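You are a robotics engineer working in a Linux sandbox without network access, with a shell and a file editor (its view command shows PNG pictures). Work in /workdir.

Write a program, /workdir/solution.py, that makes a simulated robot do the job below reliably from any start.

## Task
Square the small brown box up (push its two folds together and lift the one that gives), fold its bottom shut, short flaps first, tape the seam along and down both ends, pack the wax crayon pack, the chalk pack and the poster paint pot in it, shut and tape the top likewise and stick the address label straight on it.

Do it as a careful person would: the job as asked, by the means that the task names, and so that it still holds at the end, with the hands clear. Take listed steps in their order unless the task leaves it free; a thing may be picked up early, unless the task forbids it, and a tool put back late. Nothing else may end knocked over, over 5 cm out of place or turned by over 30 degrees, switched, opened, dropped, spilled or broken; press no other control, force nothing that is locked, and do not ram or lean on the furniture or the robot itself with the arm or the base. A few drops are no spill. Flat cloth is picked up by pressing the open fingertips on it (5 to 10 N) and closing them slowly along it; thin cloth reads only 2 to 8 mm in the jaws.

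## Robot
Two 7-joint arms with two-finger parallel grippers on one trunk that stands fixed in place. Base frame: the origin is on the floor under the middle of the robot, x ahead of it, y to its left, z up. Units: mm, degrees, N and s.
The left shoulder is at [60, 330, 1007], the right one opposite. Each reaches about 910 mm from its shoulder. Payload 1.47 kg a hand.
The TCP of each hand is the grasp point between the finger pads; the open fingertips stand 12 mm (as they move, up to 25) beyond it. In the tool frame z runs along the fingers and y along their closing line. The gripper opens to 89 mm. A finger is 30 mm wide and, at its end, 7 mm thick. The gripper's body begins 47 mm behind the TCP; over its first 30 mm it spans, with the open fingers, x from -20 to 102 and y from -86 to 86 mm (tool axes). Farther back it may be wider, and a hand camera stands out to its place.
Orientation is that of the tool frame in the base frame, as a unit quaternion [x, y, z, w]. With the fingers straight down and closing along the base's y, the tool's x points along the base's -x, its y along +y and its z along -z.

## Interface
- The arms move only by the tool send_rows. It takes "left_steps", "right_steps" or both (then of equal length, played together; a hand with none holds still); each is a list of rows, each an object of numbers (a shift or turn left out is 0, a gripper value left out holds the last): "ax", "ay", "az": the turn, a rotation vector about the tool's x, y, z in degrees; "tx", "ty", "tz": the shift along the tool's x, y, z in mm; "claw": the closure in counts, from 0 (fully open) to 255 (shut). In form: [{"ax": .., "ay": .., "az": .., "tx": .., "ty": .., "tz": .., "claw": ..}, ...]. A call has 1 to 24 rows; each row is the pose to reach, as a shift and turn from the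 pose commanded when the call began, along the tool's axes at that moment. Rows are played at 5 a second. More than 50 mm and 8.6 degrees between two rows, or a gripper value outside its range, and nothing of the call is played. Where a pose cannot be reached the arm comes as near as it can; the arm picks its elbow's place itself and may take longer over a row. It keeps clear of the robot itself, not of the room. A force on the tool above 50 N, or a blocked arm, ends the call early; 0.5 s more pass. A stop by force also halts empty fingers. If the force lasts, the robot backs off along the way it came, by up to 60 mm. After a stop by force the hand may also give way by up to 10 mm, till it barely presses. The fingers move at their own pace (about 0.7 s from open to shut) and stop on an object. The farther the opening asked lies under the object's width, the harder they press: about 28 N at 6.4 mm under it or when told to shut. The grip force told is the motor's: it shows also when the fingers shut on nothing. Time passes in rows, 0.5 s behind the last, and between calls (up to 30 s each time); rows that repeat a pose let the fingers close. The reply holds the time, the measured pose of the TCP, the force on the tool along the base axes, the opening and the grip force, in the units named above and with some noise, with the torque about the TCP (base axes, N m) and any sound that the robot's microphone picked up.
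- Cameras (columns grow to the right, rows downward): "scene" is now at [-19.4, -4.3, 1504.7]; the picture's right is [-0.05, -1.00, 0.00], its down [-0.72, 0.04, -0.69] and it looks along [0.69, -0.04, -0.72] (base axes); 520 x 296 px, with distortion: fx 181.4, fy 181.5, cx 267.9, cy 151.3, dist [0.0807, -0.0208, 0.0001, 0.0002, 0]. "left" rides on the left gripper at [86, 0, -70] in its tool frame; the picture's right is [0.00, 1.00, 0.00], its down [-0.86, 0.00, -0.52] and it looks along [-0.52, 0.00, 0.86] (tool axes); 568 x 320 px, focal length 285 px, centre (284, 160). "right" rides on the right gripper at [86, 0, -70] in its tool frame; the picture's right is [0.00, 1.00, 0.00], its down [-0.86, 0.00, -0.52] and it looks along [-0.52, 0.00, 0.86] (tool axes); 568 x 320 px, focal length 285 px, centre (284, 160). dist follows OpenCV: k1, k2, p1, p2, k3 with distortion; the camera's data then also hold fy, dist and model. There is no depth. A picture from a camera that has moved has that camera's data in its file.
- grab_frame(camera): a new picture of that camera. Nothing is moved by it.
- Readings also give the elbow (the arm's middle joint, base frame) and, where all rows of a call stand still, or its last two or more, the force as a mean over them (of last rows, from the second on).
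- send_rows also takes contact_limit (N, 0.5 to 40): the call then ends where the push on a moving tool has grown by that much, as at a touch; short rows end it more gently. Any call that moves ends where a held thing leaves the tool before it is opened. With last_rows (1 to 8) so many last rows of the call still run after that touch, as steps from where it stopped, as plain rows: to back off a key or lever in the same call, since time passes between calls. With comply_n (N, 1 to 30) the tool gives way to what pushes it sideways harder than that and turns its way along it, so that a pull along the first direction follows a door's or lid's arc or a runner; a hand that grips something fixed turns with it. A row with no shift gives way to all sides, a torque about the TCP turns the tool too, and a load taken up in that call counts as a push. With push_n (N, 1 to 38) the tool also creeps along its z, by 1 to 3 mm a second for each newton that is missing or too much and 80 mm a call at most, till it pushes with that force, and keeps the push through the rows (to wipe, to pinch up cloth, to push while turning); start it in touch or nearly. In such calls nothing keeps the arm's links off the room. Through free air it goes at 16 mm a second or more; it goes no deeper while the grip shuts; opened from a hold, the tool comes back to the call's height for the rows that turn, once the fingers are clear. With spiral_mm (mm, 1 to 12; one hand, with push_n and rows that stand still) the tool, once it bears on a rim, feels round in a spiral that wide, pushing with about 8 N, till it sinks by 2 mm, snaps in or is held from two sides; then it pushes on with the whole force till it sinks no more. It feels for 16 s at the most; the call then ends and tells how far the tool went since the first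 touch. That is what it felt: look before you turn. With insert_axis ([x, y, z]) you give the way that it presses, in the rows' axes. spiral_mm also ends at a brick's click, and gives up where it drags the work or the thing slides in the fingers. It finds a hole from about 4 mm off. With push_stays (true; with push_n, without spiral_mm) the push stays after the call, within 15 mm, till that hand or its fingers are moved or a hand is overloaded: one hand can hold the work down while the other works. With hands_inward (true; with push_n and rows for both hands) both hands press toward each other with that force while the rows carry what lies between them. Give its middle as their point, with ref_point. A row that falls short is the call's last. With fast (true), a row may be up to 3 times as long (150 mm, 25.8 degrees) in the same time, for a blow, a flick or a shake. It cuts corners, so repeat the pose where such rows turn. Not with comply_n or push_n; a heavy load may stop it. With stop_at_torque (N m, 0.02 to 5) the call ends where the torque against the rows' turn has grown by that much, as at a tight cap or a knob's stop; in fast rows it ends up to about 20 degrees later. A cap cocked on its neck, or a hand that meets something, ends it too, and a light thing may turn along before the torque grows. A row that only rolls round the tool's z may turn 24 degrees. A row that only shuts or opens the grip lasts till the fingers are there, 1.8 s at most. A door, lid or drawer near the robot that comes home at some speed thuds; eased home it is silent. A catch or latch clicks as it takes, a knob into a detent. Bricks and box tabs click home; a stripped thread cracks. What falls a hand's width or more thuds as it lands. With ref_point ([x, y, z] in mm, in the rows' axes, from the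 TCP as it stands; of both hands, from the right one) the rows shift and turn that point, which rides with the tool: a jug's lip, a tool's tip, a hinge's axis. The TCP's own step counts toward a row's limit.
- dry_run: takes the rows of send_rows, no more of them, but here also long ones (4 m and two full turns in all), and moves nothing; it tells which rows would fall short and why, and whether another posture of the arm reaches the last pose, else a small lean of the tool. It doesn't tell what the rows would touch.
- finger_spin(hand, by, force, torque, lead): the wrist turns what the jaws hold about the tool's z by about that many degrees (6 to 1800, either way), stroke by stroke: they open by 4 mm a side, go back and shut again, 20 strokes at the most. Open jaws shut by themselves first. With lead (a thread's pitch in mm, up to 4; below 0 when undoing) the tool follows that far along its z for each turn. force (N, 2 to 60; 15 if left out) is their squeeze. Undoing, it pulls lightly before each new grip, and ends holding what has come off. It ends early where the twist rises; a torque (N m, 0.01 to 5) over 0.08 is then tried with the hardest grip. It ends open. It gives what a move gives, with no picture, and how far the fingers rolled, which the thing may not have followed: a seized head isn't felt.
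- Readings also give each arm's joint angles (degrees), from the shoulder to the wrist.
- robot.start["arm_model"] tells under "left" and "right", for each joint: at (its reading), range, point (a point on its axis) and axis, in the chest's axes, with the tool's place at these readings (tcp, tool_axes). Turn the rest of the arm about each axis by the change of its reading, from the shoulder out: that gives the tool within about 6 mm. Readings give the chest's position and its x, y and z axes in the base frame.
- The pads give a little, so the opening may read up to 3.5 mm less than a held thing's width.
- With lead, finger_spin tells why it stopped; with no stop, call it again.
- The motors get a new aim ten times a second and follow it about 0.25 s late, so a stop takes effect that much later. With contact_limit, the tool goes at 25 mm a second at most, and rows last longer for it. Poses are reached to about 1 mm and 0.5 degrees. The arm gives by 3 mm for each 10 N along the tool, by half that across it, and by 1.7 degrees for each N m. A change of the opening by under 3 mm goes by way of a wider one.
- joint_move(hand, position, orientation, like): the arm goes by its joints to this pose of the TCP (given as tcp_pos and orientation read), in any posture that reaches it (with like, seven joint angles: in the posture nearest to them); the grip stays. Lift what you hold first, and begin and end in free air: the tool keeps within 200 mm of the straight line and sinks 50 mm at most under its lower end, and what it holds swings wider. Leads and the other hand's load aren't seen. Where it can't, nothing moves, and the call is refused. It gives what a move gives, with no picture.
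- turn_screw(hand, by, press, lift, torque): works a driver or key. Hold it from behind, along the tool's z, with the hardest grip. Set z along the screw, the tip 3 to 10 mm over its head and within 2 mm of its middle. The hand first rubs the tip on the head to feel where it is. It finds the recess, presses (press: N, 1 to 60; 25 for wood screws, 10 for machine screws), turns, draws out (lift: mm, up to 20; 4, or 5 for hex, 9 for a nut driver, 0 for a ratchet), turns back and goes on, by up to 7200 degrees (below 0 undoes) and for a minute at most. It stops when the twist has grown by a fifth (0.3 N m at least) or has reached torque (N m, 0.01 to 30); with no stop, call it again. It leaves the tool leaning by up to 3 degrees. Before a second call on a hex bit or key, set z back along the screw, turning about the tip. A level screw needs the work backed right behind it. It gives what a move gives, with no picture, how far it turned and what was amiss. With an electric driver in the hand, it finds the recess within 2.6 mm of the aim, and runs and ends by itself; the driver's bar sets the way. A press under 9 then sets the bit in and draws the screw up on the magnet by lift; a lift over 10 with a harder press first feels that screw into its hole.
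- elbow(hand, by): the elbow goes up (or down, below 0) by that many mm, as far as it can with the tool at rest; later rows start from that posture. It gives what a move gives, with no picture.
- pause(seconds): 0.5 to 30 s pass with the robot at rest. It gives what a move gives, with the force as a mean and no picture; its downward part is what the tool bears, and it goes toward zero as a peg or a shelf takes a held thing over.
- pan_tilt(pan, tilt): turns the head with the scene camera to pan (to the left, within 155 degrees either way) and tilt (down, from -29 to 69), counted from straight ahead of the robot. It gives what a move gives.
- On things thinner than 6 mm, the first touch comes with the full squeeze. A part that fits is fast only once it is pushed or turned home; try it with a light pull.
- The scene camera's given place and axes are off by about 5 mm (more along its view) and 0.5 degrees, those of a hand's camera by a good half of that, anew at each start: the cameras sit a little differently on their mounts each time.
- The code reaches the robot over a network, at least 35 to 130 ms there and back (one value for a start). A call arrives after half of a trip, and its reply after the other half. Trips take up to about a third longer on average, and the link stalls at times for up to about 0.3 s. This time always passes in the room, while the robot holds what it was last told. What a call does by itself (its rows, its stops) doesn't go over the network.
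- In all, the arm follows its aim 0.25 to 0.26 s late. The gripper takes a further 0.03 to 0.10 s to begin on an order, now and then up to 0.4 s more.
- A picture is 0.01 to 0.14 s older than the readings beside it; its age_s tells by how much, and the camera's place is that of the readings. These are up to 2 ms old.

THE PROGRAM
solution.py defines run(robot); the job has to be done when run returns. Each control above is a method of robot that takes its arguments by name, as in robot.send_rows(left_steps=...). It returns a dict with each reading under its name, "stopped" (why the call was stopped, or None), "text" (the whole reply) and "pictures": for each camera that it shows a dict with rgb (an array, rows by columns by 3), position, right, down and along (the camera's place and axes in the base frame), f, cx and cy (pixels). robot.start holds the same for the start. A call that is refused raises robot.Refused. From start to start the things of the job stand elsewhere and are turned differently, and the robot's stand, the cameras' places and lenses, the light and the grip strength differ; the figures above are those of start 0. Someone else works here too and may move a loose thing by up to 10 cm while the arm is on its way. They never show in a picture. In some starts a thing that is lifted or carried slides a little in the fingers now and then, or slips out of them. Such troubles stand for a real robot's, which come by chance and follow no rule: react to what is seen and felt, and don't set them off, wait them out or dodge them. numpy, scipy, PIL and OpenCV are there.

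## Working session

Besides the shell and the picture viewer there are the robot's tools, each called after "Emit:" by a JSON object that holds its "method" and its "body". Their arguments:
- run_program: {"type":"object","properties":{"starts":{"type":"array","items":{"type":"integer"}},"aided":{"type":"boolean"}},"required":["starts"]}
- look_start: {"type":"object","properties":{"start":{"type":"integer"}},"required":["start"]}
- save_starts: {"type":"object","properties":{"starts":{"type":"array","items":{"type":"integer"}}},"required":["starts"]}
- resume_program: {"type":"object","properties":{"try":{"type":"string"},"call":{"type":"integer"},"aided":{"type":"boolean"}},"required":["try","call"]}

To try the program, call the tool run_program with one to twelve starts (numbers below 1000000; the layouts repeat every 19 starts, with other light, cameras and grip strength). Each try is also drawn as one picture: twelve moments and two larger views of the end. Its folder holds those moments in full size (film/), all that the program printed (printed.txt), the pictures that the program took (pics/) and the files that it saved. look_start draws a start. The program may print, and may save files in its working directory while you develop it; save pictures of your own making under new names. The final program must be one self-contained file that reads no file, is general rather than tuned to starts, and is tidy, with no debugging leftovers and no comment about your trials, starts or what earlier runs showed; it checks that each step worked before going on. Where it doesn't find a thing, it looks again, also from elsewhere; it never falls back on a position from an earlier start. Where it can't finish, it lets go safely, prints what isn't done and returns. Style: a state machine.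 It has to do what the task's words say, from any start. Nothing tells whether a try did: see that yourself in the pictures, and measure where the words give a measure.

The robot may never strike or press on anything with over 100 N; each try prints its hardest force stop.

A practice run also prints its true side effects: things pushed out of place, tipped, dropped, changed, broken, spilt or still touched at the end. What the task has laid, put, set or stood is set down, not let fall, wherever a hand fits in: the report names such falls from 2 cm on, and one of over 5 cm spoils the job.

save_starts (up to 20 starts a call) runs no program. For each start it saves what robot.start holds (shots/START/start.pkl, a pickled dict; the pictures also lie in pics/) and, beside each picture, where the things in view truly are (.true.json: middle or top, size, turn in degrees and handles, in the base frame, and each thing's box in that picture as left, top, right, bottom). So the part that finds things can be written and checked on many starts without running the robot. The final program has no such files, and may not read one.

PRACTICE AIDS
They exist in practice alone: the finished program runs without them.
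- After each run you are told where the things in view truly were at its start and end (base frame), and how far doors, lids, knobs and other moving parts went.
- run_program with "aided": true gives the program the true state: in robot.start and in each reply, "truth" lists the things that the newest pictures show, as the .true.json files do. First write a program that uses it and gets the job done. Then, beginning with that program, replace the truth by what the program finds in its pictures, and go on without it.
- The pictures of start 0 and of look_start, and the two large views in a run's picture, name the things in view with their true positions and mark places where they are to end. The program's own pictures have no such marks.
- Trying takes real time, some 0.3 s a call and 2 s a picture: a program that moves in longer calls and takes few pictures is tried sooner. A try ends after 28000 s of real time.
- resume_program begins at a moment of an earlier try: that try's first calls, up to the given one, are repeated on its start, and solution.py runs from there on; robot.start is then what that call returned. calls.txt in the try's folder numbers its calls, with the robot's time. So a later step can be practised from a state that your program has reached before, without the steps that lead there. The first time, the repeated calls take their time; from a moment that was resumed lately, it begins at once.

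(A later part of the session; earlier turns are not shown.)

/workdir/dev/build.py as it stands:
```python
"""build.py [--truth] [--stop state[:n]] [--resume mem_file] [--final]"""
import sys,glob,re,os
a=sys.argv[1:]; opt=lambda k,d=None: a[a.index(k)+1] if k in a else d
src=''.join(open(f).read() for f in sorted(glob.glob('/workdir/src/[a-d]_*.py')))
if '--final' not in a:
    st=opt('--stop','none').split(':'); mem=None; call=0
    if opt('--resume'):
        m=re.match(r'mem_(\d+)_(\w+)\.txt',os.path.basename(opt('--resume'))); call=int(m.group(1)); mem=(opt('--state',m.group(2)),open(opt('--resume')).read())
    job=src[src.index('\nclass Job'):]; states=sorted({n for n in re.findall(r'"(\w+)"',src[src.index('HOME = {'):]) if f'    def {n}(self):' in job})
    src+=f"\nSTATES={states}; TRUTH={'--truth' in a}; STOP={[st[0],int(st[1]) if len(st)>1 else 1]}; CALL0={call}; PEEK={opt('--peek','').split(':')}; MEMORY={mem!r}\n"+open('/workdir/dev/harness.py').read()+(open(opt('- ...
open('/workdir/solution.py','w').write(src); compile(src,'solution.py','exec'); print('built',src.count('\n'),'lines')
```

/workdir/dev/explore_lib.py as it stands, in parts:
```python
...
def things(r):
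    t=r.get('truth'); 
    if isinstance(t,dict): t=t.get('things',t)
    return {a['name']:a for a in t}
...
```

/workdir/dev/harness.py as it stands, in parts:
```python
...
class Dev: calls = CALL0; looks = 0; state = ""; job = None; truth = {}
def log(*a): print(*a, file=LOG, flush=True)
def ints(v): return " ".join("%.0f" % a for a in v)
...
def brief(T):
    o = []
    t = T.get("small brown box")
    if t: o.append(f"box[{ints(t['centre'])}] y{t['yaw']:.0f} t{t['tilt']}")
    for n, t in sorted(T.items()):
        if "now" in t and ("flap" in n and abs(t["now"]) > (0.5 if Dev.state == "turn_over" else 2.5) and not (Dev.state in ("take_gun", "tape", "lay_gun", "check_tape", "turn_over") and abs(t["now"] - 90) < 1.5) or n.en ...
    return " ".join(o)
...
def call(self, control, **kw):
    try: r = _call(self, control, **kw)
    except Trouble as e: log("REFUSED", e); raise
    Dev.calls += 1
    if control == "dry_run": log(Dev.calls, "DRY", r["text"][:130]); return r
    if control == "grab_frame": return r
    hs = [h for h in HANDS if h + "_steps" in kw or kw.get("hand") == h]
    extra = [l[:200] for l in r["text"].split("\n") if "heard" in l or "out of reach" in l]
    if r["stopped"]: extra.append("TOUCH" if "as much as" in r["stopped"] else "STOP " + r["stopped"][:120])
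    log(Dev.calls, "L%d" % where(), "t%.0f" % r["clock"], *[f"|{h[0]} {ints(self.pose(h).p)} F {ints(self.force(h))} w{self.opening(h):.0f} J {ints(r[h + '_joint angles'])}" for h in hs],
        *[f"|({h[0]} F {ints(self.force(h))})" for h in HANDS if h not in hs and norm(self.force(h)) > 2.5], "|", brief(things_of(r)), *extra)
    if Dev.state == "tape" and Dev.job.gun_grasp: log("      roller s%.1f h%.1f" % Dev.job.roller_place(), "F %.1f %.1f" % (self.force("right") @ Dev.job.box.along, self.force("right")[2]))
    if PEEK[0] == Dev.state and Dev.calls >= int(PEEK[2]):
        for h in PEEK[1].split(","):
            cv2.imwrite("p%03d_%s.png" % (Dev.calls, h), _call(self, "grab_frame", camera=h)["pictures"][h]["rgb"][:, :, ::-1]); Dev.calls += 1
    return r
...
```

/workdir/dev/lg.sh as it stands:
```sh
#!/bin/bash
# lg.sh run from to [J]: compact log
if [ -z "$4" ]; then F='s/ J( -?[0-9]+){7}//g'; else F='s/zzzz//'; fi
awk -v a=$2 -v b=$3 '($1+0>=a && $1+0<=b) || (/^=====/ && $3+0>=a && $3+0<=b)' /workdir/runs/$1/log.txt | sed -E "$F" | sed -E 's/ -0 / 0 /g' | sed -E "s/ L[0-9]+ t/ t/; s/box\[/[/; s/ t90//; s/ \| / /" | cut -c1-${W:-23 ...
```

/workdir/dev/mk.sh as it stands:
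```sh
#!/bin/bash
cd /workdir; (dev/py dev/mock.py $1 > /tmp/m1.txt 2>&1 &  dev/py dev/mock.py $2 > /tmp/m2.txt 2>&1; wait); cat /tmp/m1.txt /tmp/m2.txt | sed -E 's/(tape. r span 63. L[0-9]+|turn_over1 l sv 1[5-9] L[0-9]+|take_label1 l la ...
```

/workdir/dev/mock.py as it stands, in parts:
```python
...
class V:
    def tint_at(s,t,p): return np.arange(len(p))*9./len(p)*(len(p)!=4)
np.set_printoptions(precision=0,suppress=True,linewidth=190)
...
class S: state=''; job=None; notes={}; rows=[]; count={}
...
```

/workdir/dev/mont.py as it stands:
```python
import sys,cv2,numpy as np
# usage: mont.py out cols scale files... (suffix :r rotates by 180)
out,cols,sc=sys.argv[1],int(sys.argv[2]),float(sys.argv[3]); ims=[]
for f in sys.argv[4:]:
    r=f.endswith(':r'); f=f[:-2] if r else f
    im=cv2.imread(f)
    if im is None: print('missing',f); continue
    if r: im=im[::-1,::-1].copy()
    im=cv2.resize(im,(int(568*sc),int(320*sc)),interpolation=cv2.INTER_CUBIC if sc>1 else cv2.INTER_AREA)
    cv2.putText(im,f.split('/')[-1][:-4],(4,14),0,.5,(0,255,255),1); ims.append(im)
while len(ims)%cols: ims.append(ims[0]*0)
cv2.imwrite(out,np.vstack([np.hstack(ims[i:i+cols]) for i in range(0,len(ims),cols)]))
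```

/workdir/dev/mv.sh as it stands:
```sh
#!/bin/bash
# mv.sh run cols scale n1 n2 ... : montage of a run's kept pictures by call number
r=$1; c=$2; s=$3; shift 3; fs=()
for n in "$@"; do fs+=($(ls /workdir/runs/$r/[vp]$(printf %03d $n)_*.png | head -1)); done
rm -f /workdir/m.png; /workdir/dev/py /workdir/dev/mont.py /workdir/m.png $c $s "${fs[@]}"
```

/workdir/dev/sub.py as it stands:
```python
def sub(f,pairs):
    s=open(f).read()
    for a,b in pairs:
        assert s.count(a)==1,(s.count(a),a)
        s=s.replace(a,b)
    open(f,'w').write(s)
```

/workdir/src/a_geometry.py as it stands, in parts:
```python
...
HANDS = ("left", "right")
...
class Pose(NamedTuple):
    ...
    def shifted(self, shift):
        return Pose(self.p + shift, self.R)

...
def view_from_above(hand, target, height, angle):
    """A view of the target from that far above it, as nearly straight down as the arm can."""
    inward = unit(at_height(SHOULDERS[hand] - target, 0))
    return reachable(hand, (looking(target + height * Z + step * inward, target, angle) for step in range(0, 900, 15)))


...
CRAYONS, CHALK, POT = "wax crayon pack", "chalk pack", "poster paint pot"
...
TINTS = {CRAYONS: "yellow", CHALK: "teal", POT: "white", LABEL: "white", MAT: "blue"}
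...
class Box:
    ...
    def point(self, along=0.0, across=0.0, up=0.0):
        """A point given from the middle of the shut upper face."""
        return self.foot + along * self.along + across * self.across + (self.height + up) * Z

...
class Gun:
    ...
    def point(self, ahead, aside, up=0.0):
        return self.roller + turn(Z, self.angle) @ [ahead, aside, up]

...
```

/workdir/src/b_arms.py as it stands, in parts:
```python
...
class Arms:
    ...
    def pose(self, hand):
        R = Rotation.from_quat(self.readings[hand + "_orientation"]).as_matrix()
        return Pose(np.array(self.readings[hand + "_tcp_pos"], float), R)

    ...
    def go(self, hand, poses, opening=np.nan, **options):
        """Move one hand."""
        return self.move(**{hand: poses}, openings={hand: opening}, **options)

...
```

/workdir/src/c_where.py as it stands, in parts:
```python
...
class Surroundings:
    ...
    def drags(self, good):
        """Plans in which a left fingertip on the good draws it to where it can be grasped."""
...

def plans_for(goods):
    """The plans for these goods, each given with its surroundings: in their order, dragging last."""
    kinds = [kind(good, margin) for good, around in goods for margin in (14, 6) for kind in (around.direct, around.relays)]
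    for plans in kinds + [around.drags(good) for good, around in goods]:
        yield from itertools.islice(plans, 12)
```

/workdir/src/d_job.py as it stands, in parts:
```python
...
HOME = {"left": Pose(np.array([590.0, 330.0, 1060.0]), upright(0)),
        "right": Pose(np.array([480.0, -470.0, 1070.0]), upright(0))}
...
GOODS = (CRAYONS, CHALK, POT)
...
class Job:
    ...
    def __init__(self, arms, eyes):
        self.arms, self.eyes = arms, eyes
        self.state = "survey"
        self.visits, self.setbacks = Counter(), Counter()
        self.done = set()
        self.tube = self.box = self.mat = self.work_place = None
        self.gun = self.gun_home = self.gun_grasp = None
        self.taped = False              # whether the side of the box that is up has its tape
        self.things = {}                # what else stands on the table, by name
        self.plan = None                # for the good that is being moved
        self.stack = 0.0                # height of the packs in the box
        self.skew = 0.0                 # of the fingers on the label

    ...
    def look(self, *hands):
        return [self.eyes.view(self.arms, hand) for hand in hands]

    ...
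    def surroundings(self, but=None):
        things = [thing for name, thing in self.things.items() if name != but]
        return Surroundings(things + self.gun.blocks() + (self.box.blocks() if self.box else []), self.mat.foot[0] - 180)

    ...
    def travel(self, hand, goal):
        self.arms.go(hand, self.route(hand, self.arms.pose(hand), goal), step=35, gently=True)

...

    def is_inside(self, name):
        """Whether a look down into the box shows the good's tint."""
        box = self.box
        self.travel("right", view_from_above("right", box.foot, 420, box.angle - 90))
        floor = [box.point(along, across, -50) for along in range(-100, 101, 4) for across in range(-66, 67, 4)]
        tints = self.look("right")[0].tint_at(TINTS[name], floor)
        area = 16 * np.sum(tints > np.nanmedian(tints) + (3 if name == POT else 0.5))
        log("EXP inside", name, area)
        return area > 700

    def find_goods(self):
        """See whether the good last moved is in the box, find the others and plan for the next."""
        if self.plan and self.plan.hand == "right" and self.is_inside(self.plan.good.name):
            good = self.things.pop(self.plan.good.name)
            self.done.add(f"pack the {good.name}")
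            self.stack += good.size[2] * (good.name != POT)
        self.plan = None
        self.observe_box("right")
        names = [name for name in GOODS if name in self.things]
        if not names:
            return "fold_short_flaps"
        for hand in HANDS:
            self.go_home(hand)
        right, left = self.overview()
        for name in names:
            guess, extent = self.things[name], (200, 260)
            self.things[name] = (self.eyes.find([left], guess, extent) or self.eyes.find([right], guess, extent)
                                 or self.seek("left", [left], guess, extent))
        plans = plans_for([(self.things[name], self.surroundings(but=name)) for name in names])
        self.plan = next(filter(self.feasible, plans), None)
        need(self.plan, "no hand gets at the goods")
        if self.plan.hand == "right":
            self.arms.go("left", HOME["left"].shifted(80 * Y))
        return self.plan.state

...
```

```bash
cd /workdir && grep -E "^=====|DRY|SEE (wax|chalk|poster)" runs/067_start112/log.txt | head -42 | cut -c1-170 | uniq -f1 -c | head -36
```

```text
      1 ===== take_gun 106
      1 ===== tape 117
      1 ===== lay_gun 144
      1 ===== check_tape 151
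      1 ===== turn_over 160
      1 ===== spread_flaps 185
      1 ===== find_goods 193
      1 202 SEE wax crayon pack sup 0.79 627 -104 730 a4.0  err 1.1 -0.7 2.0 cpu 0.2
      1 202 SEE chalk pack sup 1.00 595 -6 730 a89.0  err -0.4 -1.7 0.0 cpu 0.0
      1 202 SEE poster paint pot sup 0.90 692 190 730 a2.4  err 0.4 0.2 0.0 cpu 0.0
      1 203 DRY right hand would fall short: row 4, 5, 6, 7, 8, 9, 10 (row 4: the arm would meet the other arm; short by 6.0 mm and 1.0 degrees; a
      1 204 DRY every row is in reach
      1 ===== fetch 204
      1 206 SEE chalk pack sup 1.00 595 -5 730 a88.9  err -0.2 -1.2 -0.1 cpu 0.0
      1 ===== set_down 210
      1 ===== find_goods 218
      1 228 SEE wax crayon pack sup 0.88 626 -103 730 a3.9  err 0.5 0.0 1.9 cpu 0.0
      1 228 SEE chalk pack sup 0.86 559 -1 730 a-0.9  err 0.5 -0.8 -0.9 cpu 0.0
      1 228 SEE poster paint pot sup 0.95 692 190 730 a4.5  err 0.3 0.3 0.0 cpu 0.0
      1 229 DRY right hand would fall short: row 5, 6, 7, 8, 9, 10 (row 5: the arm would meet the other arm; short by 111.0 mm and 0.0 degrees; an
      1 230 DRY every row is in reach
      1 ===== fetch 230
      1 232 SEE chalk pack sup 1.00 557 -0 730 a0.3  err -1.4 -0.5 0.3 cpu 0.0
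      1 ===== set_down 236
      1 ===== find_goods 244
      1 254 SEE wax crayon pack sup 0.91 627 -103 730 a3.6  err 0.8 -0.3 1.6 cpu 0.0
      1 254 SEE chalk pack sup 0.84 555 -1 730 a-0.9  err 0.5 -0.4 -0.9 cpu 0.0
      1 254 SEE poster paint pot sup 0.90 692 191 730 a3.5  err 0.3 1.0 0.0 cpu 0.0
      1 255 DRY right hand would fall short: row 5, 6, 7, 8, 9, 10 (row 5: the arm would meet the other arm; short by 114.0 mm and 0.0 degrees; an
      1 256 DRY every row is in reach
      1 ===== fetch 256
      1 258 SEE chalk pack sup 0.99 554 -1 730 a-0.0  err -1.0 -0.2 -0.0 cpu 0.0
      1 ===== set_down 262
      1 ===== find_goods 270
      1 280 SEE wax crayon pack sup 0.82 627 -105 730 a3.8  err 1.3 -1.6 1.8 cpu 0.0
      1 280 SEE chalk pack sup 0.86 557 0 730 a-1.3  err 1.1 -2.9 -1.3 cpu 0.0
```

```bash
cd /workdir && dev/py - <<'E'
import sys; sys.path.insert(0,'dev')
from sub import sub
sub('src/d_job.py',[('''        if self.plan.hand == "right":
            self.arms.go("left", HOME["left"].shifted(80 * Y))
''',''),('''        plans = plans_for(''','''        self.arms.go("left", HOME["left"].shifted(90 * Y))
        plans = plans_for(''')])
E
W=75 dev/lg.sh 067_start112 569 573; grep -E "^5(8|9). SEE chalk" runs/067_start112/log.txt;  dev/py dev/build.py --resume runs/067_start112/mem_218_find_goods.txt; head -3 runs/067_start112/calls.txt
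```

```text
569 t1086 |l 556 -3 875 F 0 -0 0 w89 [678 -227 784] y-37 bb=90 bt=-9 fb=90 
570 LOOK v570_fetch_l [678 -227 784] y-37 bb=90 bt=-9 fb=90 ft=-10 lb=90 lt
570 SEE chalk pack sup 1.00 555 -1 730 a-0.1  err -0.8 -1.1 -0.1 cpu 0.0
571 t1088 |l 554 0 824 F 0 0 0 w68 [678 -227 784] y-37 bb=90 bt=-9 fb=90 ft
572 t1090 |l 556 -2 763 F -1 0 -1 w68 [678 -227 784] y-37 bb=90 bt=-9 fb=90
573 t1092 |l 556 -2 764 F 1 0 0 w48 [678 -227 784] y-37 bb=90 bt=-9 fb=90 f
591 SEE chalk pack sup 0.86 556 -3 730 a-1.6  err 0.0 -1.1 -1.6 cpu 0.0
595 SEE chalk pack sup 1.00 555 -3 730 a-0.5  err -1.3 -0.6 -0.5 cpu 0.0
built 1842 lines
1 3.1 s joint_move
2 6.6 s joint_move
3 8.9 s send_rows
```

```bash
cd /workdir && dev/py - <<'E'
import sys; sys.path.insert(0,'dev')
from sub import sub
sub('dev/harness.py',[('''    except Trouble as e: log("REFUSED", e); raise
''','''    except Trouble as e:
        Dev.calls += "refused" not in str(e); log(Dev.calls, "RAISED", e, "t%.1f" % self.readings["clock"], [ints(self.pose(h).p) for h in HANDS], self.readings["stopped"], self.heard[-2:]); raise
'''),
('''and not (Dev.state in ("take_gun", "tape", "lay_gun", "check_tape", "turn_over") and abs(t["now"] - 90) < 1.5)''','''and not ("flaps" not in Dev.state and abs(t["now"] - 90) < 1.5)''')])
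E
W=75 dev/lg.sh 067_start112 574 579;  dev/py dev/build.py --resume runs/067_start112/mem_218_find_goods.txt
```

```text
574 LOOK v574_fetch_l [678 -227 784] y-37 bb=90 bt=-9 fb=90 ft=-10 lb=90 lt
575 LOOK v575_fetch_r [678 -227 784] y-37 bb=90 bt=-9 fb=90 ft=-10 lb=90 lt
===== mind_goods 575
576 t1095 |r 622 -401 1125 F 0 0 0 w88 [678 -227 784] y-37 bb=90 bt=-9 fb=9
577 t1097 |r 480 -470 1071 F 0 -0 1 w88 [678 -227 784] y-37 bb=90 bt=-9 fb=
578 t1098 |l 556 -2 867 F 0 0 0 w12 [678 -227 784] y-37 bb=90 bt=-9 fb=90 f
579 t1101 |l 554 -2 1090 F -1 0 0 w12 [678 -227 784] y-37 bb=90 bt=-9 ft=-1
built 1843 lines
```

Emit:
{"method": "resume_program", "body": {"try": "067_start112", "call": 218, "aided": true}}

```text
start 112: the program ran to its end; ended at 1092 s after 280 calls; force stops 0; side effects: none; picture: runs/068_start112/film.png
truly, at the start (base frame, mm): small brown box middle [617.0, -324.0, 734.0], turned -89.0 degrees; wax crayon pack middle [626.0, -103.0, 741.0], turned -88.0 degrees; small brown box inside top [572.0, -325.0, 810.0], turned -89.0 degrees; chalk pack middle [595.0, -4.0, 748.0], turned 179.0 degrees; poster paint pot middle [692.0, 190.0, 758.0], turned -85.0 degrees; address label middle [842.0, -54.0, 805.0], turned -101.0 degrees; small brown box left bottom flap middle [531.0, -291.0, 740.0], turned to 0.0 degrees (shut 90.0, open 0.0); small brown box front bottom flap middle [528.0, -326.0, 734.0], turned to 0.0 degrees (shut 90.0, open 0.0); small brown box left wall middle [616.0, -289.0, 740.0], turned to 2.0 degrees (shut 90.0, open 0.0); small brown box back bottom flap middle [531.0, -476.0, 743.0], turned to 0.0 degrees (shut 90.0, open 0.0)
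truly, at the end (base frame, mm): small brown box middle [668.0, -214.0, 784.0], turned -34.0 degrees; address label middle [649.0, -245.0, 837.0], turned -125.0 degrees; small brown box back top flap middle [600.0, -308.0, 835.0], turned to 89.9 degrees (shut 90.0, open 0.0); small brown box back wall middle [579.0, -339.0, 784.0], turned to 88.8 degrees (shut 90.0, open 0.0); small brown box left top flap middle [562.0, -236.0, 831.0], turned to 90.0 degrees (shut 90.0, open 0.0); small brown box front top flap middle [646.0, -246.0, 835.0], turned to 90.3 degrees (shut 90.0, open 0.0); label feeder middle [840.0, -53.0, 767.0], turned -102.0 degrees; small brown box left wall middle [531.0, -214.0, 784.0], turned to 91.2 degrees (shut 90.0, open 0.0); small yellow t-shirt middle [731.0, 460.0, 737.0]; small brown box right wall middle [716.0, -340.0, 784.0], turned to 91.2 degrees (shut 90.0, open 0.0); red tape gun middle [698.0, -666.0, 759.0], turned 10.0 degrees
truly, parts that move: small brown box left bottom flap turns from 90 (shut) to 0 (open) degrees: 0 at the start, 0 to 90 on the way, 89.7 at the end; small brown box front bottom flap turns from 90 (shut) to 0 (open) degrees: 0 at the start, 0 to 90.3 on the way, 90 at the end; small brown box left wall turns from 90 (shut) to 0 (open) degrees: 2 at the start, 2 to 91.2 on the way, 91.2 at the end; small brown box back bottom flap turns from 90 (shut) to 0 (open) degrees: 0 at the start, 0 to 90.3 on the way, 90 at the end; small brown box back wall turns from 90 (shut) to 0 (open) degrees: 88.9 at the start, 88.8 to 88.9 on the way, 88.8 at the end; small brown box left top flap turns from 90 (shut) to 0 (open) degrees: -0 at the start, -0 to 97.8 on the way, 90 at the end; small brown box right bottom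 flap turns from 90 (shut) to 0 (open) degrees: 90 at the start, 89.7 to 90 on the way, 89.7 at the end; small brown box front top flap turns from 90 (shut) to 0 (open) degrees: 1.3 at the start, -25.6 to 90.3 on the way, 90.3 at the end
END None 498
```

```bash
cd /workdir && cat > dev/sm.sh <<'E'
#!/bin/bash
for r in "$@"; do echo "-- $r: $(grep -E '^=====' /workdir/runs/$r/log.txt | awk '{printf "%s%s ", substr($2,1,1) substr($2,index($2,"_")+1,2), ($2 ~ /drag|mind|find_box|give|shut/ ? "@" $3 : "")}')"; grep -E "^EXP|!!!!|RAISED|BIG|would fall" /workdir/runs/$r/log.txt | cut -c1-${W:-150} | sed 's/EXP //; s/ cpu.*//' | tr '\n' ';'; echo; done
E
chmod +x dev/sm.sh; dev/sm.sh 068_start112; n=$(grep -m1 '===== drag' runs/068_start112/log.txt | awk '{print $3}'); W=60 dev/lg.sh 068_start112 $((n+3)) $((n+7)); grep "SEE \(wax\|addr\)" runs/068_start112/log.txt | cut -c1-70;  dev/mv.sh 068_start112 3 0.6 $(grep -B1 "EXP inside" runs/068_start112/log.txt | grep LOOK | cut -d' ' -f1)
```

```text
-- 068_start112: fgo ffe ppa fgo ffe sdo fgo ffe ppa fgo ddr@311 fgo ffe ppa fgo fsh flo hfl cfl tgu tta lgu tgu lgu cta tla sla cla 
inside chalk pack 3296;inside poster paint pot 2576;inside wax crayon pack 5280;feeder 0.025;
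314 t712 |l 572 -62 875 F -1 0 1 w0 [679 -227 784] y-38 bt=-
315 t717 |l 617 -95 783 F 0 -0 0 w0 [679 -227 784] y-38 bt=-
316 t719 |l 616 -95 775 F 0 0 0 w0 [679 -227 784] y-38 bt=-9
317 t721 |l 597 -62 775 F 1 -1 3 w0 [679 -227 784] y-38 bt=-
318 t722 |l 596 -61 788 F 0 0 0 w0 [679 -227 784] y-38 bt=-9
228 SEE wax crayon pack sup 0.88 626 -104 730 a4.0  err 0.4 -0.6 2.0 c
255 SEE wax crayon pack sup 0.82 626 -103 730 a4.1  err 0.3 -0.1 2.1 c
281 SEE wax crayon pack sup 0.82 627 -103 730 a3.9  err 0.6 -0.1 1.9 c
309 SEE wax crayon pack sup 0.85 627 -103 730 a3.9  err 0.7 -0.0 1.9 c
331 SEE wax crayon pack sup 0.97 610 -74 730 a3.9  err 0.6 -1.7 0.9 cp
335 SEE wax crayon pack sup 0.96 608 -73 730 a2.6  err -1.1 -1.0 -0.4 
459 SEE address label sup 0.98 844 -55 805 a-11.4  err 2.0 -1.0 -0.4 c
496 SEE address label sup 1.00 649 -245 837 a145.4  err -0.1 -0.2 0.4 
```

View /workdir/m.png

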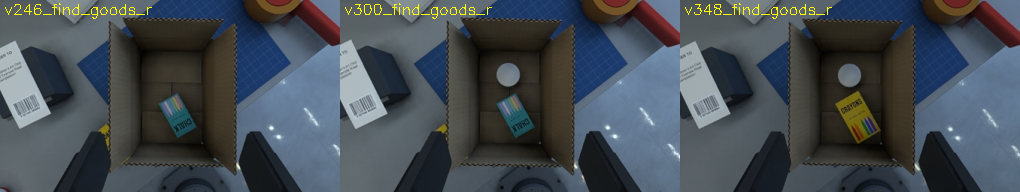

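```bash
cd /workdir && dev/py - <<'E'
import sys; sys.path.insert(0,'dev')
from sub import sub
s=open('src/d_job.py').read()
i=s.index('    def is_inside('); j=s.index('    def find_goods(')
s=s[:i]+'''    def is_inside(self, name):
        """Whether a look down into the box shows clearly more of the good's tint than the last one."""
        box, before = self.box, self.tint_areas[name]
        self.travel("right", view_from_above("right", box.foot, 420, box.angle - 90))
        view, = self.look("right")
        floor = [box.point(along, across, -50) for along in range(-96, 97, 4) for across in range(-64, 65, 4)]
        for good in GOODS:
            tints = view.tint_at(TINTS[good], floor)
            self.tint_areas[good] = 16 * int(np.sum(tints > np.nanmedian(tints) + (3 if good == POT else 0.5)))
        log("EXP inside", name[:5], list(self.tint_areas.values()))
        return self.tint_areas[name] > before + 1000

'''+s[j:]
open('src/d_job.py','w').write(s)
sub('src/d_job.py',[('''        self.skew = 0.0  ''','''        self.tint_areas = Counter()     # how much of each good's tint shows in the box
        self.skew = 0.0  ''')])
sub('src/c_where.py',[('''    """The plans for these goods, each given with its surroundings: in their order, dragging last."""
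    kinds = [kind(good, margin) for good, around in goods for margin in (14, 6) for kind in (around.direct, around.relays)]
    for plans in kinds + [around.drags(good) for good, around in goods]:
        yield from itertools.islice(plans, 12)
''','XX'),('''
def plans_for(goods):
XX''','''    def plans(self, good):
        """Some plans of each kind, the simplest and roomiest first."""
        for plans in (*(kind(good, margin) for margin in (14, 6) for kind in (self.direct, self.relays)), self.drags(good)):
            yield from itertools.islice(plans, 12)
''')])
sub('src/d_job.py',[('plans_for([(self.things[name], self.surroundings(but=name)) for name in names])','(plan for name in names for plan in self.surroundings(but=name).plans(self.things[name]))')])
sub('dev/mock.py',[("def tint_at(s,t,p): return np.arange(len(p))*9./len(p)*(len(p)!=4)","def tint_at(s,t,p): return np.arange(len(p))*9./len(p)*(len(p)!=4)*(t=='brown' or t==M.TINTS[S.job.plan.good.name])")])
E
dev/mk.sh "17 16" "14 4"; dev/py dev/build.py
```

```text
== 17 t 1096 calls 423 dry 6 goods pdspsp guns 4 y -285.0
    stand_up1 r sv 20 L1173; 
== 16 t 1036 calls 403 dry 5 goods sppsp guns 4 y -232.0
    set_down1 l chalk pack 5 L1573; 
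== 14 t 1116 calls 433 dry 6 goods spspsp guns 4 y -255.0
    set_down1 l sv 17 L1570; 
== 4 t 1060 calls 410 dry 5 goods spspp guns 4 y -255.0
    straighten1 r tape roll 6 L1084; set_down1 l sv 5 L1575; 
built 1844 lines
```

Emit:
{"method": "run_program", "body": {"starts": [106,108,109,110,115,118,123], "aided": true}}

```text
start 106: the program ran to its end; ended at 1081 s after 501 calls; force stops 0; side effects: none; picture: runs/069_start106/film.png
truly, at the start (base frame, mm): small brown box middle [630.0, -286.0, 734.0], turned -90.0 degrees; wax crayon pack middle [596.0, -10.0, 741.0], turned -16.0 degrees; small brown box inside top [585.0, -286.0, 810.0], turned -90.0 degrees; chalk pack middle [814.0, 188.0, 748.0], turned 86.0 degrees; poster paint pot middle [598.0, 110.0, 758.0], turned 116.0 degrees; address label middle [784.0, 43.0, 805.0], turned -103.0 degrees; small brown box front bottom flap middle [541.0, -286.0, 734.0], turned to 0.0 degrees (shut 90.0, open 0.0); small brown box left bottom flap middle [545.0, -251.0, 740.0], turned to 0.0 degrees (shut 90.0, open 0.0); small brown box back bottom flap middle [541.0, -436.0, 743.0], turned to 0.0 degrees (shut 90.0, open 0.0); small brown box left wall middle [630.0, -251.0, 740.0], turned to 2.0 degrees (shut 90.0, open 0.0); small brown box back wall middle [630.0, -436.0, 743.0], turned to 178.0 degrees (shut 90.0, open 0.0); label feeder middle [785.0, 43.0, 767.0], turned -103.0 degrees; small brown box left top flap middle [715.0, -251.0, 740.0], turned to 0.0 degrees (shut 90.0, open 0.0); small brown box front top flap middle [719.0, -286.0, 734.0], turned to 0.0 degrees (shut 90.0, open 0.0); small brown box back top flap middle [719.0, -436.0, 743.0], turned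 to 0.0 degrees (shut 90.0, open 0.0)
truly, at the end (base frame, mm): small brown box middle [664.0, -186.0, 784.0], turned -33.0 degrees; address label middle [644.0, -219.0, 837.0], turned -123.0 degrees; label feeder middle [783.0, 43.0, 767.0], turned -103.0 degrees; small brown box back top flap middle [598.0, -281.0, 835.0], turned to 89.9 degrees (shut 90.0, open 0.0); small brown box back wall middle [577.0, -313.0, 784.0], turned to 88.9 degrees (shut 90.0, open 0.0); small brown box left top flap middle [558.0, -210.0, 831.0], turned to 90.0 degrees (shut 90.0, open 0.0); small brown box front top flap middle [643.0, -218.0, 835.0], turned to 90.3 degrees (shut 90.0, open 0.0); small brown box left wall middle [527.0, -188.0, 784.0], turned to 91.1 degrees (shut 90.0, open 0.0); red tape gun middle [704.0, -623.0, 759.0], turned 6.0 degrees; small yellow t-shirt middle [731.0, 510.0, 737.0]
truly, parts that move: small brown box front bottom flap turns from 90 (shut) to 0 (open) degrees: 0 at the start, 0 to 90.3 on the way, 90 at the end; small brown box left bottom flap turns from 90 (shut) to 0 (open) degrees: 0 at the start, 0 to 100.1 on the way, 89.7 at the end; small brown box back bottom flap turns from 90 (shut) to 0 (open) degrees: 0 at the start, -2 to 90.3 on the way, 90 at the end; small brown box left wall turns from 90 (shut) to 0 (open) degrees: 2 at the start, 2 to 132.9 on the way, 91.1 at the end; small brown box back wall turns from 90 (shut) to 0 (open) degrees: 178 at the start, 47.1 to 178 on the way, 88.9 at the end; small brown box left top flap turns from 90 (shut) to 0 (open) degrees: 0 at the start, 0 to 98.8 on the way, 90 at the end; small brown box front top flap turns from 90 (shut) to 0 (open) degrees: 0 at the start, -24.5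 to 90.3 on the way, 90.3 at the end; small brown box back top flap turns from 90 (shut) to 0 (open) degrees: 0 at the start, -24.7 to 90.3 on the way, 89.9 at the end
@366 take_gun: the gun slid in the fingers
@451 take_label: joint_move was refused: it found no way there; nothing moved
END None 500

start 108: the program ran to its end; ended at 1418 s after 645 calls; force stops 0; side effects: none; picture: runs/069_start108/film.png
truly, at the start (base frame, mm): small brown box middle [660.0, -202.0, 734.0], turned -88.0 degrees; wax crayon pack middle [671.0, -2.0, 741.0], turned 104.0 degrees; small brown box inside top [615.0, -203.0, 810.0], turned -88.0 degrees; chalk pack middle [711.0, 86.0, 748.0], turned -102.0 degrees; poster paint pot middle [874.0, 241.0, 758.0], turned -100.0 degrees; address label middle [845.0, 47.0, 805.0], turned -102.0 degrees; small brown box back bottom flap middle [577.0, -355.0, 743.0], turned to 0.0 degrees (shut 90.0, open 0.0); small brown box front bottom flap middle [571.0, -205.0, 734.0], turned to 0.0 degrees (shut 90.0, open 0.0); small brown box left bottom flap middle [574.0, -170.0, 740.0], turned to 0.0 degrees (shut 90.0, open 0.0); small brown box back wall middle [666.0, -351.0, 743.0], turned to 178.0 degrees (shut 90.0, open 0.0); small brown box left wall middle [659.0, -167.0, 740.0], turned to 2.0 degrees (shut 90.0, open 0.0); small brown box back top flap middle [755.0, -348.0, 743.0], turned to 0.0 degrees (shut 90.0, open 0.0); small brown box front top flap middle [749.0, -198.0, 734.0], turned to 0.0 degrees (shut 90.0, open 0.0); small brown box left top flap middle [743.0, -163.0, 740.0], turned to 0.0 degrees (shut 90.0, open 0.0); red tape gun middle [731.0, -536.0, 759.0], turned 9.0 degrees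; label feeder middle [846.0, 46.0, 767.0], turned -102.0 degrees
truly, at the end (base frame, mm): small brown box middle [688.0, -157.0, 784.0], turned -33.0 degrees; address label middle [671.0, -193.0, 837.0], turned -123.0 degrees; label feeder middle [846.0, 46.0, 767.0], turned -102.0 degrees; small brown box back top flap middle [624.0, -253.0, 835.0], turned to 89.9 degrees (shut 90.0, open 0.0); small brown box back wall middle [603.0, -285.0, 784.0], turned to 89.8 degrees (shut 90.0, open 0.0); small brown box left top flap middle [584.0, -181.0, 831.0], turned to 89.9 degrees (shut 90.0, open 0.0); small brown box left wall middle [552.0, -160.0, 784.0], turned to 90.2 degrees (shut 90.0, open 0.0); small brown box front top flap middle [667.0, -189.0, 835.0], turned to 90.3 degrees (shut 90.0, open 0.0); red tape gun middle [729.0, -535.0, 759.0], turned 9.0 degrees; small brown box right wall middle [739.0, -283.0, 784.0], turned to 90.2 degrees (shut 90.0, open 0.0)
truly, parts that move: small brown box back bottom flap turns from 90 (shut) to 0 (open) degrees: 0 at the start, -2.1 to 90.3 on the way, 90 at the end; small brown box front bottom flap turns from 90 (shut) to 0 (open) degrees: 0 at the start, 0 to 90.3 on the way, 90 at the end; small brown box left bottom flap turns from 90 (shut) to 0 (open) degrees: 0 at the start, 0 to 97.9 on the way, 89.7 at the end; small brown box back wall turns from 90 (shut) to 0 (open) degrees: 178 at the start, 48.2 to 178 on the way, 89.8 at the end; small brown box left wall turns from 90 (shut) to 0 (open) degrees: 2 at the start, 2 to 131.8 on the way, 90.2 at the end; small brown box back top flap turns from 90 (shut) to 0 (open) degrees: 0 at the start, -24.2 to 90.3 on the way, 89.9 at the end; small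 brown box front top flap turns from 90 (shut) to 0 (open) degrees: 0 at the start, -26.3 to 90.3 on the way, 90.3 at the end; small brown box left top flap turns from 90 (shut) to 0 (open) degrees: 0 at the start, 0 to 98.2 on the way, 89.9 at the end
@162 check_tape: the tape does not run all the way
@412 set_down: the left hand lost its load
@580 check_tape: joint_move was refused: it found no way there; nothing moved
END None 644

start 109: the program ran to its end; ended at 1138 s after 517 calls; force stops 0; side effects: none; picture: runs/069_start109/film.png
truly, at the start (base frame, mm): wax crayon pack middle [569.0, -52.0, 741.0], turned 108.0 degrees; small brown box inside top [564.0, -268.0, 810.0], turned -81.0 degrees; chalk pack middle [553.0, 38.0, 748.0], turned 103.0 degrees; poster paint pot middle [732.0, 137.0, 758.0], turned 39.0 degrees; address label middle [711.0, -1.0, 805.0], turned -94.0 degrees; small yellow t-shirt middle [731.0, 510.0, 737.0]; small brown box left bottom flap middle [518.0, -240.0, 740.0], turned to 0.0 degrees (shut 90.0, open 0.0); small brown box front bottom flap middle [520.0, -275.0, 734.0], turned to 0.0 degrees (shut 90.0, open 0.0); small brown box back bottom flap middle [545.0, -423.0, 743.0], turned to 0.0 degrees (shut 90.0, open 0.0); small brown box left wall middle [602.0, -226.0, 740.0], turned to 2.0 degrees (shut 90.0, open 0.0); folded yellow t-shirt middle [721.0, 867.0, 761.0], turned -89.0 degrees; folded yellow t-shirt middle [720.0, 870.0, 740.0], turned -91.0 degrees; small brown box back wall middle [632.0, -409.0, 743.0], turned to 178.0 degrees (shut 90.0, open 0.0)
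truly, at the end (base frame, mm): small brown box middle [662.0, -179.0, 784.0], turned -35.0 degrees; address label middle [644.0, -215.0, 837.0], turned -125.0 degrees; label feeder middle [711.0, 0.0, 767.0], turned -94.0 degrees; small brown box back top flap middle [594.0, -273.0, 835.0], turned to 89.9 degrees (shut 90.0, open 0.0); small brown box back wall middle [572.0, -304.0, 784.0], turned to 89.2 degrees (shut 90.0, open 0.0); small brown box left top flap middle [556.0, -200.0, 831.0], turned to 89.9 degrees (shut 90.0, open 0.0); small brown box front top flap middle [640.0, -211.0, 835.0], turned to 90.3 degrees (shut 90.0, open 0.0); small brown box left wall middle [525.0, -178.0, 784.0], turned to 90.8 degrees (shut 90.0, open 0.0); red tape gun middle [691.0, -605.0, 759.0], turned 1.0 degrees; small yellow t-shirt middle [731.0, 510.0, 737.0]
truly, parts that move: small brown box left bottom flap turns from 90 (shut) to 0 (open) degrees: 0 at the start, 0 to 99.7 on the way, 89.7 at the end; small brown box front bottom flap turns from 90 (shut) to 0 (open) degrees: 0 at the start, 0 to 90.3 on the way, 90 at the end; small brown box back bottom flap turns from 90 (shut) to 0 (open) degrees: 0 at the start, -2 to 90.3 on the way, 90 at the end; small brown box left wall turns from 90 (shut) to 0 (open) degrees: 2 at the start, 2 to 131.8 on the way, 90.8 at the end; small brown box back wall turns from 90 (shut) to 0 (open) degrees: 178 at the start, 48.2 to 178 on the way, 89.2 at the end; small brown box back top flap turns from 90 (shut) to 0 (open) degrees: 0 at the start, -23.3 to 90.3 on the way, 89.9 at the end; small brown box front top flap turns from 90 (shut) to 0 (open) degrees: 0 at the start, -26.4 to 90.3 on the way, 90.3 at the end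; small brown box left top flap turns from 90 (shut) to 0 (open) degrees: 0 at the start, 0 to 97.3 on the way, 89.9 at the end
END None 517

start 110: the program ran to its end; ended at 1004 s after 515 calls; force stops 0; side effects: none; picture: runs/069_start110/film.png
truly, at the start (base frame, mm): small brown box middle [661.0, -113.0, 734.0], turned -86.0 degrees; wax crayon pack middle [584.0, 280.0, 741.0], turned -85.0 degrees; small brown box inside top [616.0, -116.0, 810.0], turned -86.0 degrees; chalk pack middle [609.0, 134.0, 748.0], turned 157.0 degrees; poster paint pot middle [708.0, 299.0, 758.0], turned -108.0 degrees; address label middle [796.0, 143.0, 805.0], turned -79.0 degrees; small brown box left bottom flap middle [574.0, -83.0, 740.0], turned to 0.0 degrees (shut 90.0, open 0.0); small brown box front bottom flap middle [572.0, -119.0, 734.0], turned to 0.0 degrees (shut 90.0, open 0.0); small brown box back bottom flap middle [582.0, -268.0, 743.0], turned to 0.0 degrees (shut 90.0, open 0.0); small brown box left wall middle [659.0, -78.0, 740.0], turned to 2.0 degrees (shut 90.0, open 0.0); small brown box back wall middle [671.0, -262.0, 743.0], turned to 178.0 degrees (shut 90.0, open 0.0); small brown box left top flap middle [743.0, -72.0, 740.0], turned to 0.0 degrees (shut 90.0, open 0.0); small brown box front top flap middle [750.0, -107.0, 734.0], turned to 0.0 degrees (shut 90.0, open 0.0); small brown box back top flap middle [759.0, -257.0, 743.0], turned to 0.0 degrees (shut 90.0, open 0.0); label feeder middle [797.0, 144.0, 767.0], turned -79.0 degrees
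truly, at the end (base frame, mm): small brown box middle [677.0, -133.0, 784.0], turned -37.0 degrees; poster paint pot middle [724.0, 249.0, 754.0], turned -35.0 degrees; address label middle [796.0, 143.0, 805.0], turned -79.0 degrees; small brown box back top flap middle [580.0, -259.0, 873.0], turned to -9.1 degrees (shut 90.0, open 0.0); small brown box back wall middle [584.0, -254.0, 784.0], turned to 89.7 degrees (shut 90.0, open 0.0); small brown box right top flap middle [720.0, -261.0, 869.0], turned to 0.0 degrees (shut 90.0, open 0.0); red tape gun middle [698.0, -437.0, 759.0], turned 14.0 degrees; small brown box left top flap middle [550.0, -133.0, 868.0], turned to 16.7 degrees (shut 90.0, open 0.0); label feeder middle [797.0, 144.0, 767.0], turned -79.0 degrees; small brown box right wall middle [720.0, -261.0, 784.0], turned to 90.3 degrees (shut 90.0, open 0.0); small brown box back bottom flap middle [607.0, -224.0, 734.0], turned to 90.1 degrees (shut 90.0, open 0.0); small brown box front top flap middle [681.0, -127.0, 873.0], turned to -9.8 degrees (shut 90.0, open 0.0)
truly, parts that move: small brown box left bottom flap turns from 90 (shut) to 0 (open) degrees: 0 at the start, 0 to 99.4 on the way, 89.8 at the end; small brown box front bottom flap turns from 90 (shut) to 0 (open) degrees: 0 at the start, 0 to 90.3 on the way, 90.1 at the end; small brown box back bottom flap turns from 90 (shut) to 0 (open) degrees: 0 at the start, -2 to 90.3 on the way, 90.1 at the end; small brown box left wall turns from 90 (shut) to 0 (open) degrees: 2 at the start, 2 to 131.7 on the way, 90.3 at the end; small brown box back wall turns from 90 (shut) to 0 (open) degrees: 178 at the start, 48.3 to 178 on the way, 89.7 at the end; small brown box left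 top flap turns from 90 (shut) to 0 (open) degrees: 0 at the start, 0 to 34.8 on the way, 16.7 at the end; small brown box front top flap turns from 90 (shut) to 0 (open) degrees: 0 at the start, -26.5 to 1.9 on the way, -9.8 at the end; small brown box back top flap turns from 90 (shut) to 0 (open) degrees: 0 at the start, -24.7 to 2 on the way, -9.1 at the end
@267 set_down: the left hand lost its load
@319 fetch: the fingers came down on the poster paint pot
@345 fetch: the left hand lost its load
@367 fetch: the poster paint pot is no longer where it was
@389 fetch: the poster paint pot is no longer where it was
@412 fetch: the poster paint pot is no longer where it was
@432 find_goods: no hand gets at the goods
@450 find_goods: no hand gets at the goods
@468 find_goods: no hand gets at the goods
@486 find_goods: no hand gets at the goods
@504 find_goods: no hand gets at the goods
Not done: pack the poster paint pot; shut and tape the top; stick the label on
END None 515

start 115: the program ran to its end; ended at 801 s after 388 calls; force stops 0; side effects: none; picture: runs/069_start115/film.png
truly, at the start (base frame, mm): small brown box middle [656.0, -293.0, 734.0], turned -93.0 degrees; wax crayon pack middle [592.0, -68.0, 741.0], turned 75.0 degrees; small brown box inside top [612.0, -290.0, 810.0], turned -93.0 degrees; chalk pack middle [578.0, 50.0, 748.0], turned -8.0 degrees; poster paint pot middle [554.0, 138.0, 758.0], turned -7.0 degrees; address label middle [806.0, -21.0, 805.0], turned -72.0 degrees; small brown box back bottom flap middle [560.0, -438.0, 743.0], turned to 0.0 degrees (shut 90.0, open 0.0); small brown box front bottom flap middle [568.0, -288.0, 734.0], turned to 0.0 degrees (shut 90.0, open 0.0); small brown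 box left bottom flap middle [574.0, -253.0, 740.0], turned to 0.0 degrees (shut 90.0, open 0.0); label feeder middle [807.0, -21.0, 767.0], turned -72.0 degrees; small brown box back wall middle [648.0, -443.0, 743.0], turned to 178.0 degrees (shut 90.0, open 0.0); small brown box left wall middle [658.0, -258.0, 740.0], turned to 2.0 degrees (shut 90.0, open 0.0)
truly, at the end (base frame, mm): small brown box middle [676.0, -196.0, 784.0], turned -37.0 degrees; wax crayon pack middle [625.0, -35.0, 758.0], turned 27.0 degrees; chalk pack middle [578.0, 50.0, 748.0], turned -8.0 degrees; poster paint pot middle [554.0, 138.0, 758.0], turned -7.0 degrees; address label middle [806.0, -21.0, 805.0], turned -72.0 degrees; small brown box back top flap middle [578.0, -322.0, 873.0], turned to -9.1 degrees (shut 90.0, open 0.0); small brown box back wall middle [581.0, -317.0, 784.0], turned to 88.9 degrees (shut 90.0, open 0.0); small brown box right top flap middle [718.0, -324.0, 869.0], turned to 0.0 degrees (shut 90.0, open 0.0); small brown box left top flap middle [548.0, -196.0, 868.0], turned to 16.8 degrees (shut 90.0, open 0.0); small yellow t-shirt middle [731.0, 460.0, 737.0]; red tape gun middle [642.0, -630.0, 759.0], turned 11.0 degrees; small brown box front top flap middle [680.0, -191.0, 873.0], turned to -9.9 degrees (shut 90.0, open 0.0); small brown box right wall middle [718.0, -324.0, 784.0], turned to 91.1 degrees (shut 90.0, open 0.0); small brown box back bottom flap middle [604.0, -286.0, 734.0], turned to 90.1 degrees (shut 90.0, open 0.0); small brown box left wall middle [540.0, -189.0, 784.0], turned to 91.1 degrees (shut 90.0, open 0.0); small brown box right bottom flap middle [688.0, -301.0, 738.0], turned to 89.8 degrees (shut 90.0, open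 0.0)
truly, parts that move: small brown box back bottom flap turns from 90 (shut) to 0 (open) degrees: 0 at the start, -2 to 90.3 on the way, 90.1 at the end; small brown box front bottom flap turns from 90 (shut) to 0 (open) degrees: 0 at the start, 0 to 90.3 on the way, 90.1 at the end; small brown box left bottom flap turns from 90 (shut) to 0 (open) degrees: 0 at the start, 0 to 98 on the way, 89.8 at the end; small brown box back wall turns from 90 (shut) to 0 (open) degrees: 178 at the start, 47.7 to 178 on the way, 88.9 at the end; small brown box left wall turns from 90 (shut) to 0 (open) degrees: 2 at the start, 2 to 132.3 on the way, 91.1 at the end; small brown box back top flap turns from 90 (shut) to 0 (open) degrees: 0 at the start, -24.8 to 4.2 on the way, -9.1 at the end; small brown box front top flap turns from 90 (shut) to 0 (open) degrees: 0 at the start, -26.4 to 1.9 on the way, -9.9 at the end; small brown box left top flap turns from 90 (shut) to 0 (open) degrees: 0 at the start, 0 to 35.6 on the way, 16.8 at the end
@267 fetch: the wax crayon pack is no longer where it was
@291 fetch: the wax crayon pack is no longer where it was
@315 fetch: the wax crayon pack is no longer where it was
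@339 fetch: the wax crayon pack is no longer where it was
@363 fetch: the wax crayon pack is no longer where it was
Not done: pack the wax crayon pack; pack the chalk pack; pack the poster paint pot; shut and tape the top; stick the label on
END None 388

start 118: the program ran to its end; ended at 1219 s after 544 calls; force stops 0; side effects: none; picture: runs/069_start118/film.png
truly, at the start (base frame, mm): wax crayon pack middle [555.0, 53.0, 741.0], turned 116.0 degrees; small brown box inside top [605.0, -298.0, 810.0], turned -59.0 degrees; chalk pack middle [743.0, 209.0, 748.0], turned -41.0 degrees; poster paint pot middle [639.0, -38.0, 758.0], turned -5.0 degrees; address label middle [685.0, 70.0, 805.0], turned -91.0 degrees; small brown box left bottom flap middle [553.0, -289.0, 740.0], turned to 0.0 degrees (shut 90.0, open 0.0); small brown box front bottom flap middle [568.0, -321.0, 734.0], turned to 0.0 degrees (shut 90.0, open 0.0); small brown box left wall middle [626.0, -245.0, 740.0], turned to 2.0 degrees (shut 90.0, open 0.0); small brown box back bottom flap middle [645.0, -450.0, 743.0], turned to 0.0 degrees (shut 90.0, open 0.0); small brown box left top flap middle [698.0, -201.0, 740.0], turned to 0.0 degrees (shut 90.0, open 0.0); small brown box back wall middle [721.0, -404.0, 743.0], turned to 178.0 degrees (shut 90.0, open 0.0); small brown box front top flap middle [720.0, -229.0, 734.0], turned to 0.0 degrees (shut 90.0, open 0.0); small brown box back top flap middle [797.0, -358.0, 743.0], turned to 0.0 degrees (shut 90.0, open 0.0); small yellow t-shirt middle [731.0, 510.0, 737.0]; folded yellow t-shirt middle [721.0, 867.0, 761.0], turned -89.0 degrees; red tape gun middle [706.0, -617.0, 759.0], turned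 0.0 degrees
truly, at the end (base frame, mm): small brown box middle [675.0, -185.0, 784.0], turned -35.0 degrees; address label middle [657.0, -217.0, 837.0], turned -126.0 degrees; label feeder middle [683.0, 71.0, 767.0], turned -91.0 degrees; small brown box back top flap middle [605.0, -277.0, 835.0], turned to 89.9 degrees (shut 90.0, open 0.0); small brown box back wall middle [583.0, -308.0, 784.0], turned to 88.7 degrees (shut 90.0, open 0.0); small brown box left top flap middle [568.0, -204.0, 831.0], turned to 90.0 degrees (shut 90.0, open 0.0); small brown box front top flap middle [653.0, -216.0, 835.0], turned to 90.3 degrees (shut 90.0, open 0.0); small brown box left wall middle [538.0, -182.0, 784.0], turned to 91.3 degrees (shut 90.0, open 0.0); red tape gun middle [705.0, -617.0, 759.0], turned 0.0 degrees; small yellow t-shirt middle [731.0, 510.0, 737.0]
truly, parts that move: small brown box left bottom flap turns from 90 (shut) to 0 (open) degrees: 0 at the start, -0.9 to 99.1 on the way, 89.7 at the end; small brown box front bottom flap turns from 90 (shut) to 0 (open) degrees: 0 at the start, 0 to 90.3 on the way, 90 at the end; small brown box left wall turns from 90 (shut) to 0 (open) degrees: 2 at the start, 2 to 132.9 on the way, 91.3 at the end; small brown box back bottom flap turns from 90 (shut) to 0 (open) degrees: 0 at the start, -2 to 90.3 on the way, 90 at the end; small brown box left top flap turns from 90 (shut) to 0 (open) degrees: 0 at the start, -0.5 to 99.9 on the way, 90 at the end; small brown box back wall turns from 90 (shut) to 0 (open) degrees: 178 at the start, 47.1 to 178 on the way, 88.7 at the end; small brown box front top flap turns from 90 (shut) to 0 (open) degrees: 0 at the start, -27.1 to 90.3 on the way,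 90.3 at the end; small brown box back top flap turns from 90 (shut) to 0 (open) degrees: 0 at the start, -23.9 to 90.3 on the way, 89.9 at the end
@47 square_up: the fold did not give
@250 fetch: the fingers came down on the wax crayon pack
END None 544

start 123: the program ran to its end; ended at 1174 s after 556 calls; force stops 0; side effects: none; picture: runs/069_start123/film.png
truly, at the start (base frame, mm): small brown box middle [643.0, -295.0, 734.0], turned -103.0 degrees; wax crayon pack middle [599.0, -77.0, 741.0], turned -131.0 degrees; small brown box inside top [599.0, -285.0, 810.0], turned -103.0 degrees; chalk pack middle [576.0, 17.0, 748.0], turned -90.0 degrees; poster paint pot middle [671.0, 133.0, 758.0], turned 75.0 degrees; address label middle [847.0, -72.0, 805.0], turned -122.0 degrees; small brown box front bottom flap middle [556.0, -275.0, 734.0], turned to 0.0 degrees (shut 90.0, open 0.0); small brown box left bottom flap middle [568.0, -242.0, 740.0], turned to 0.0 degrees (shut 90.0, open 0.0); small brown box back bottom flap middle [522.0, -421.0, 743.0], turned to 0.0 degrees (shut 90.0, open 0.0); small brown box left wall middle [651.0, -261.0, 740.0], turned to 2.0 degrees (shut 90.0, open 0.0); small brown box back wall middle [608.0, -441.0, 743.0], turned to 178.0 degrees (shut 90.0, open 0.0); small brown box left top flap middle [734.0, -281.0, 740.0], turned to 0.0 degrees (shut 90.0, open 0.0); small brown box front top flap middle [729.0, -316.0, 734.0], turned to 0.0 degrees (shut 90.0, open 0.0); small brown box back top flap middle [695.0, -462.0, 743.0], turned to 0.0 degrees (shut 90.0, open 0.0)
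truly, at the end (base frame, mm): small brown box middle [670.0, -196.0, 784.0], turned -34.0 degrees; address label middle [650.0, -229.0, 837.0], turned -124.0 degrees; small brown box back top flap middle [600.0, -288.0, 835.0], turned to 89.9 degrees (shut 90.0, open 0.0); small brown box back wall middle [579.0, -319.0, 784.0], turned to 87.6 degrees (shut 90.0, open 0.0); small brown box left top flap middle [563.0, -218.0, 831.0], turned to 89.9 degrees (shut 90.0, open 0.0); small brown box right top flap middle [687.0, -297.0, 831.0], turned to 89.9 degrees (shut 90.0, open 0.0); small brown box front top flap middle [649.0, -227.0, 835.0], turned to 90.3 degrees (shut 90.0, open 0.0); small yellow t-shirt middle [731.0, 460.0, 737.0]; label feeder middle [847.0, -72.0, 767.0], turned -122.0 degrees; small brown box left wall middle [532.0, -195.0, 784.0], turned to 92.4 degrees (shut 90.0, open 0.0); small brown box right wall middle [717.0, -320.0, 784.0], turned to 92.4 degrees (shut 90.0, open 0.0)
truly, parts that move: small brown box front bottom flap turns from 90 (shut) to 0 (open) degrees: 0 at the start, 0 to 90.3 on the way, 90 at the end; small brown box left bottom flap turns from 90 (shut) to 0 (open) degrees: 0 at the start, 0 to 98.3 on the way, 89.7 at the end; small brown box back bottom flap turns from 90 (shut) to 0 (open) degrees: 0 at the start, -1.9 to 90.3 on the way, 90 at the end; small brown box left wall turns from 90 (shut) to 0 (open) degrees: 2 at the start, 2 to 132.4 on the way, 92.4 at the end; small brown box back wall turns from 90 (shut) to 0 (open) degrees: 178 at the start, 47.6 to 178 on the way, 87.6 at the end; small brown box left top flap turns from 90 (shut) to 0 (open) degrees: 0 at the start, 0 to 99.9 on the way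, 89.9 at the end; small brown box front top flap turns from 90 (shut) to 0 (open) degrees: 0 at the start, -28.2 to 90.3 on the way, 90.3 at the end; small brown box back top flap turns from 90 (shut) to 0 (open) degrees: 0 at the start, -28.9 to 90.3 on the way, 89.9 at the end
@326 fetch: the poster paint pot is no longer where it was
@349 fetch: the poster paint pot is no longer where it was
@373 fetch: the poster paint pot is no longer where it was
END None 556
```

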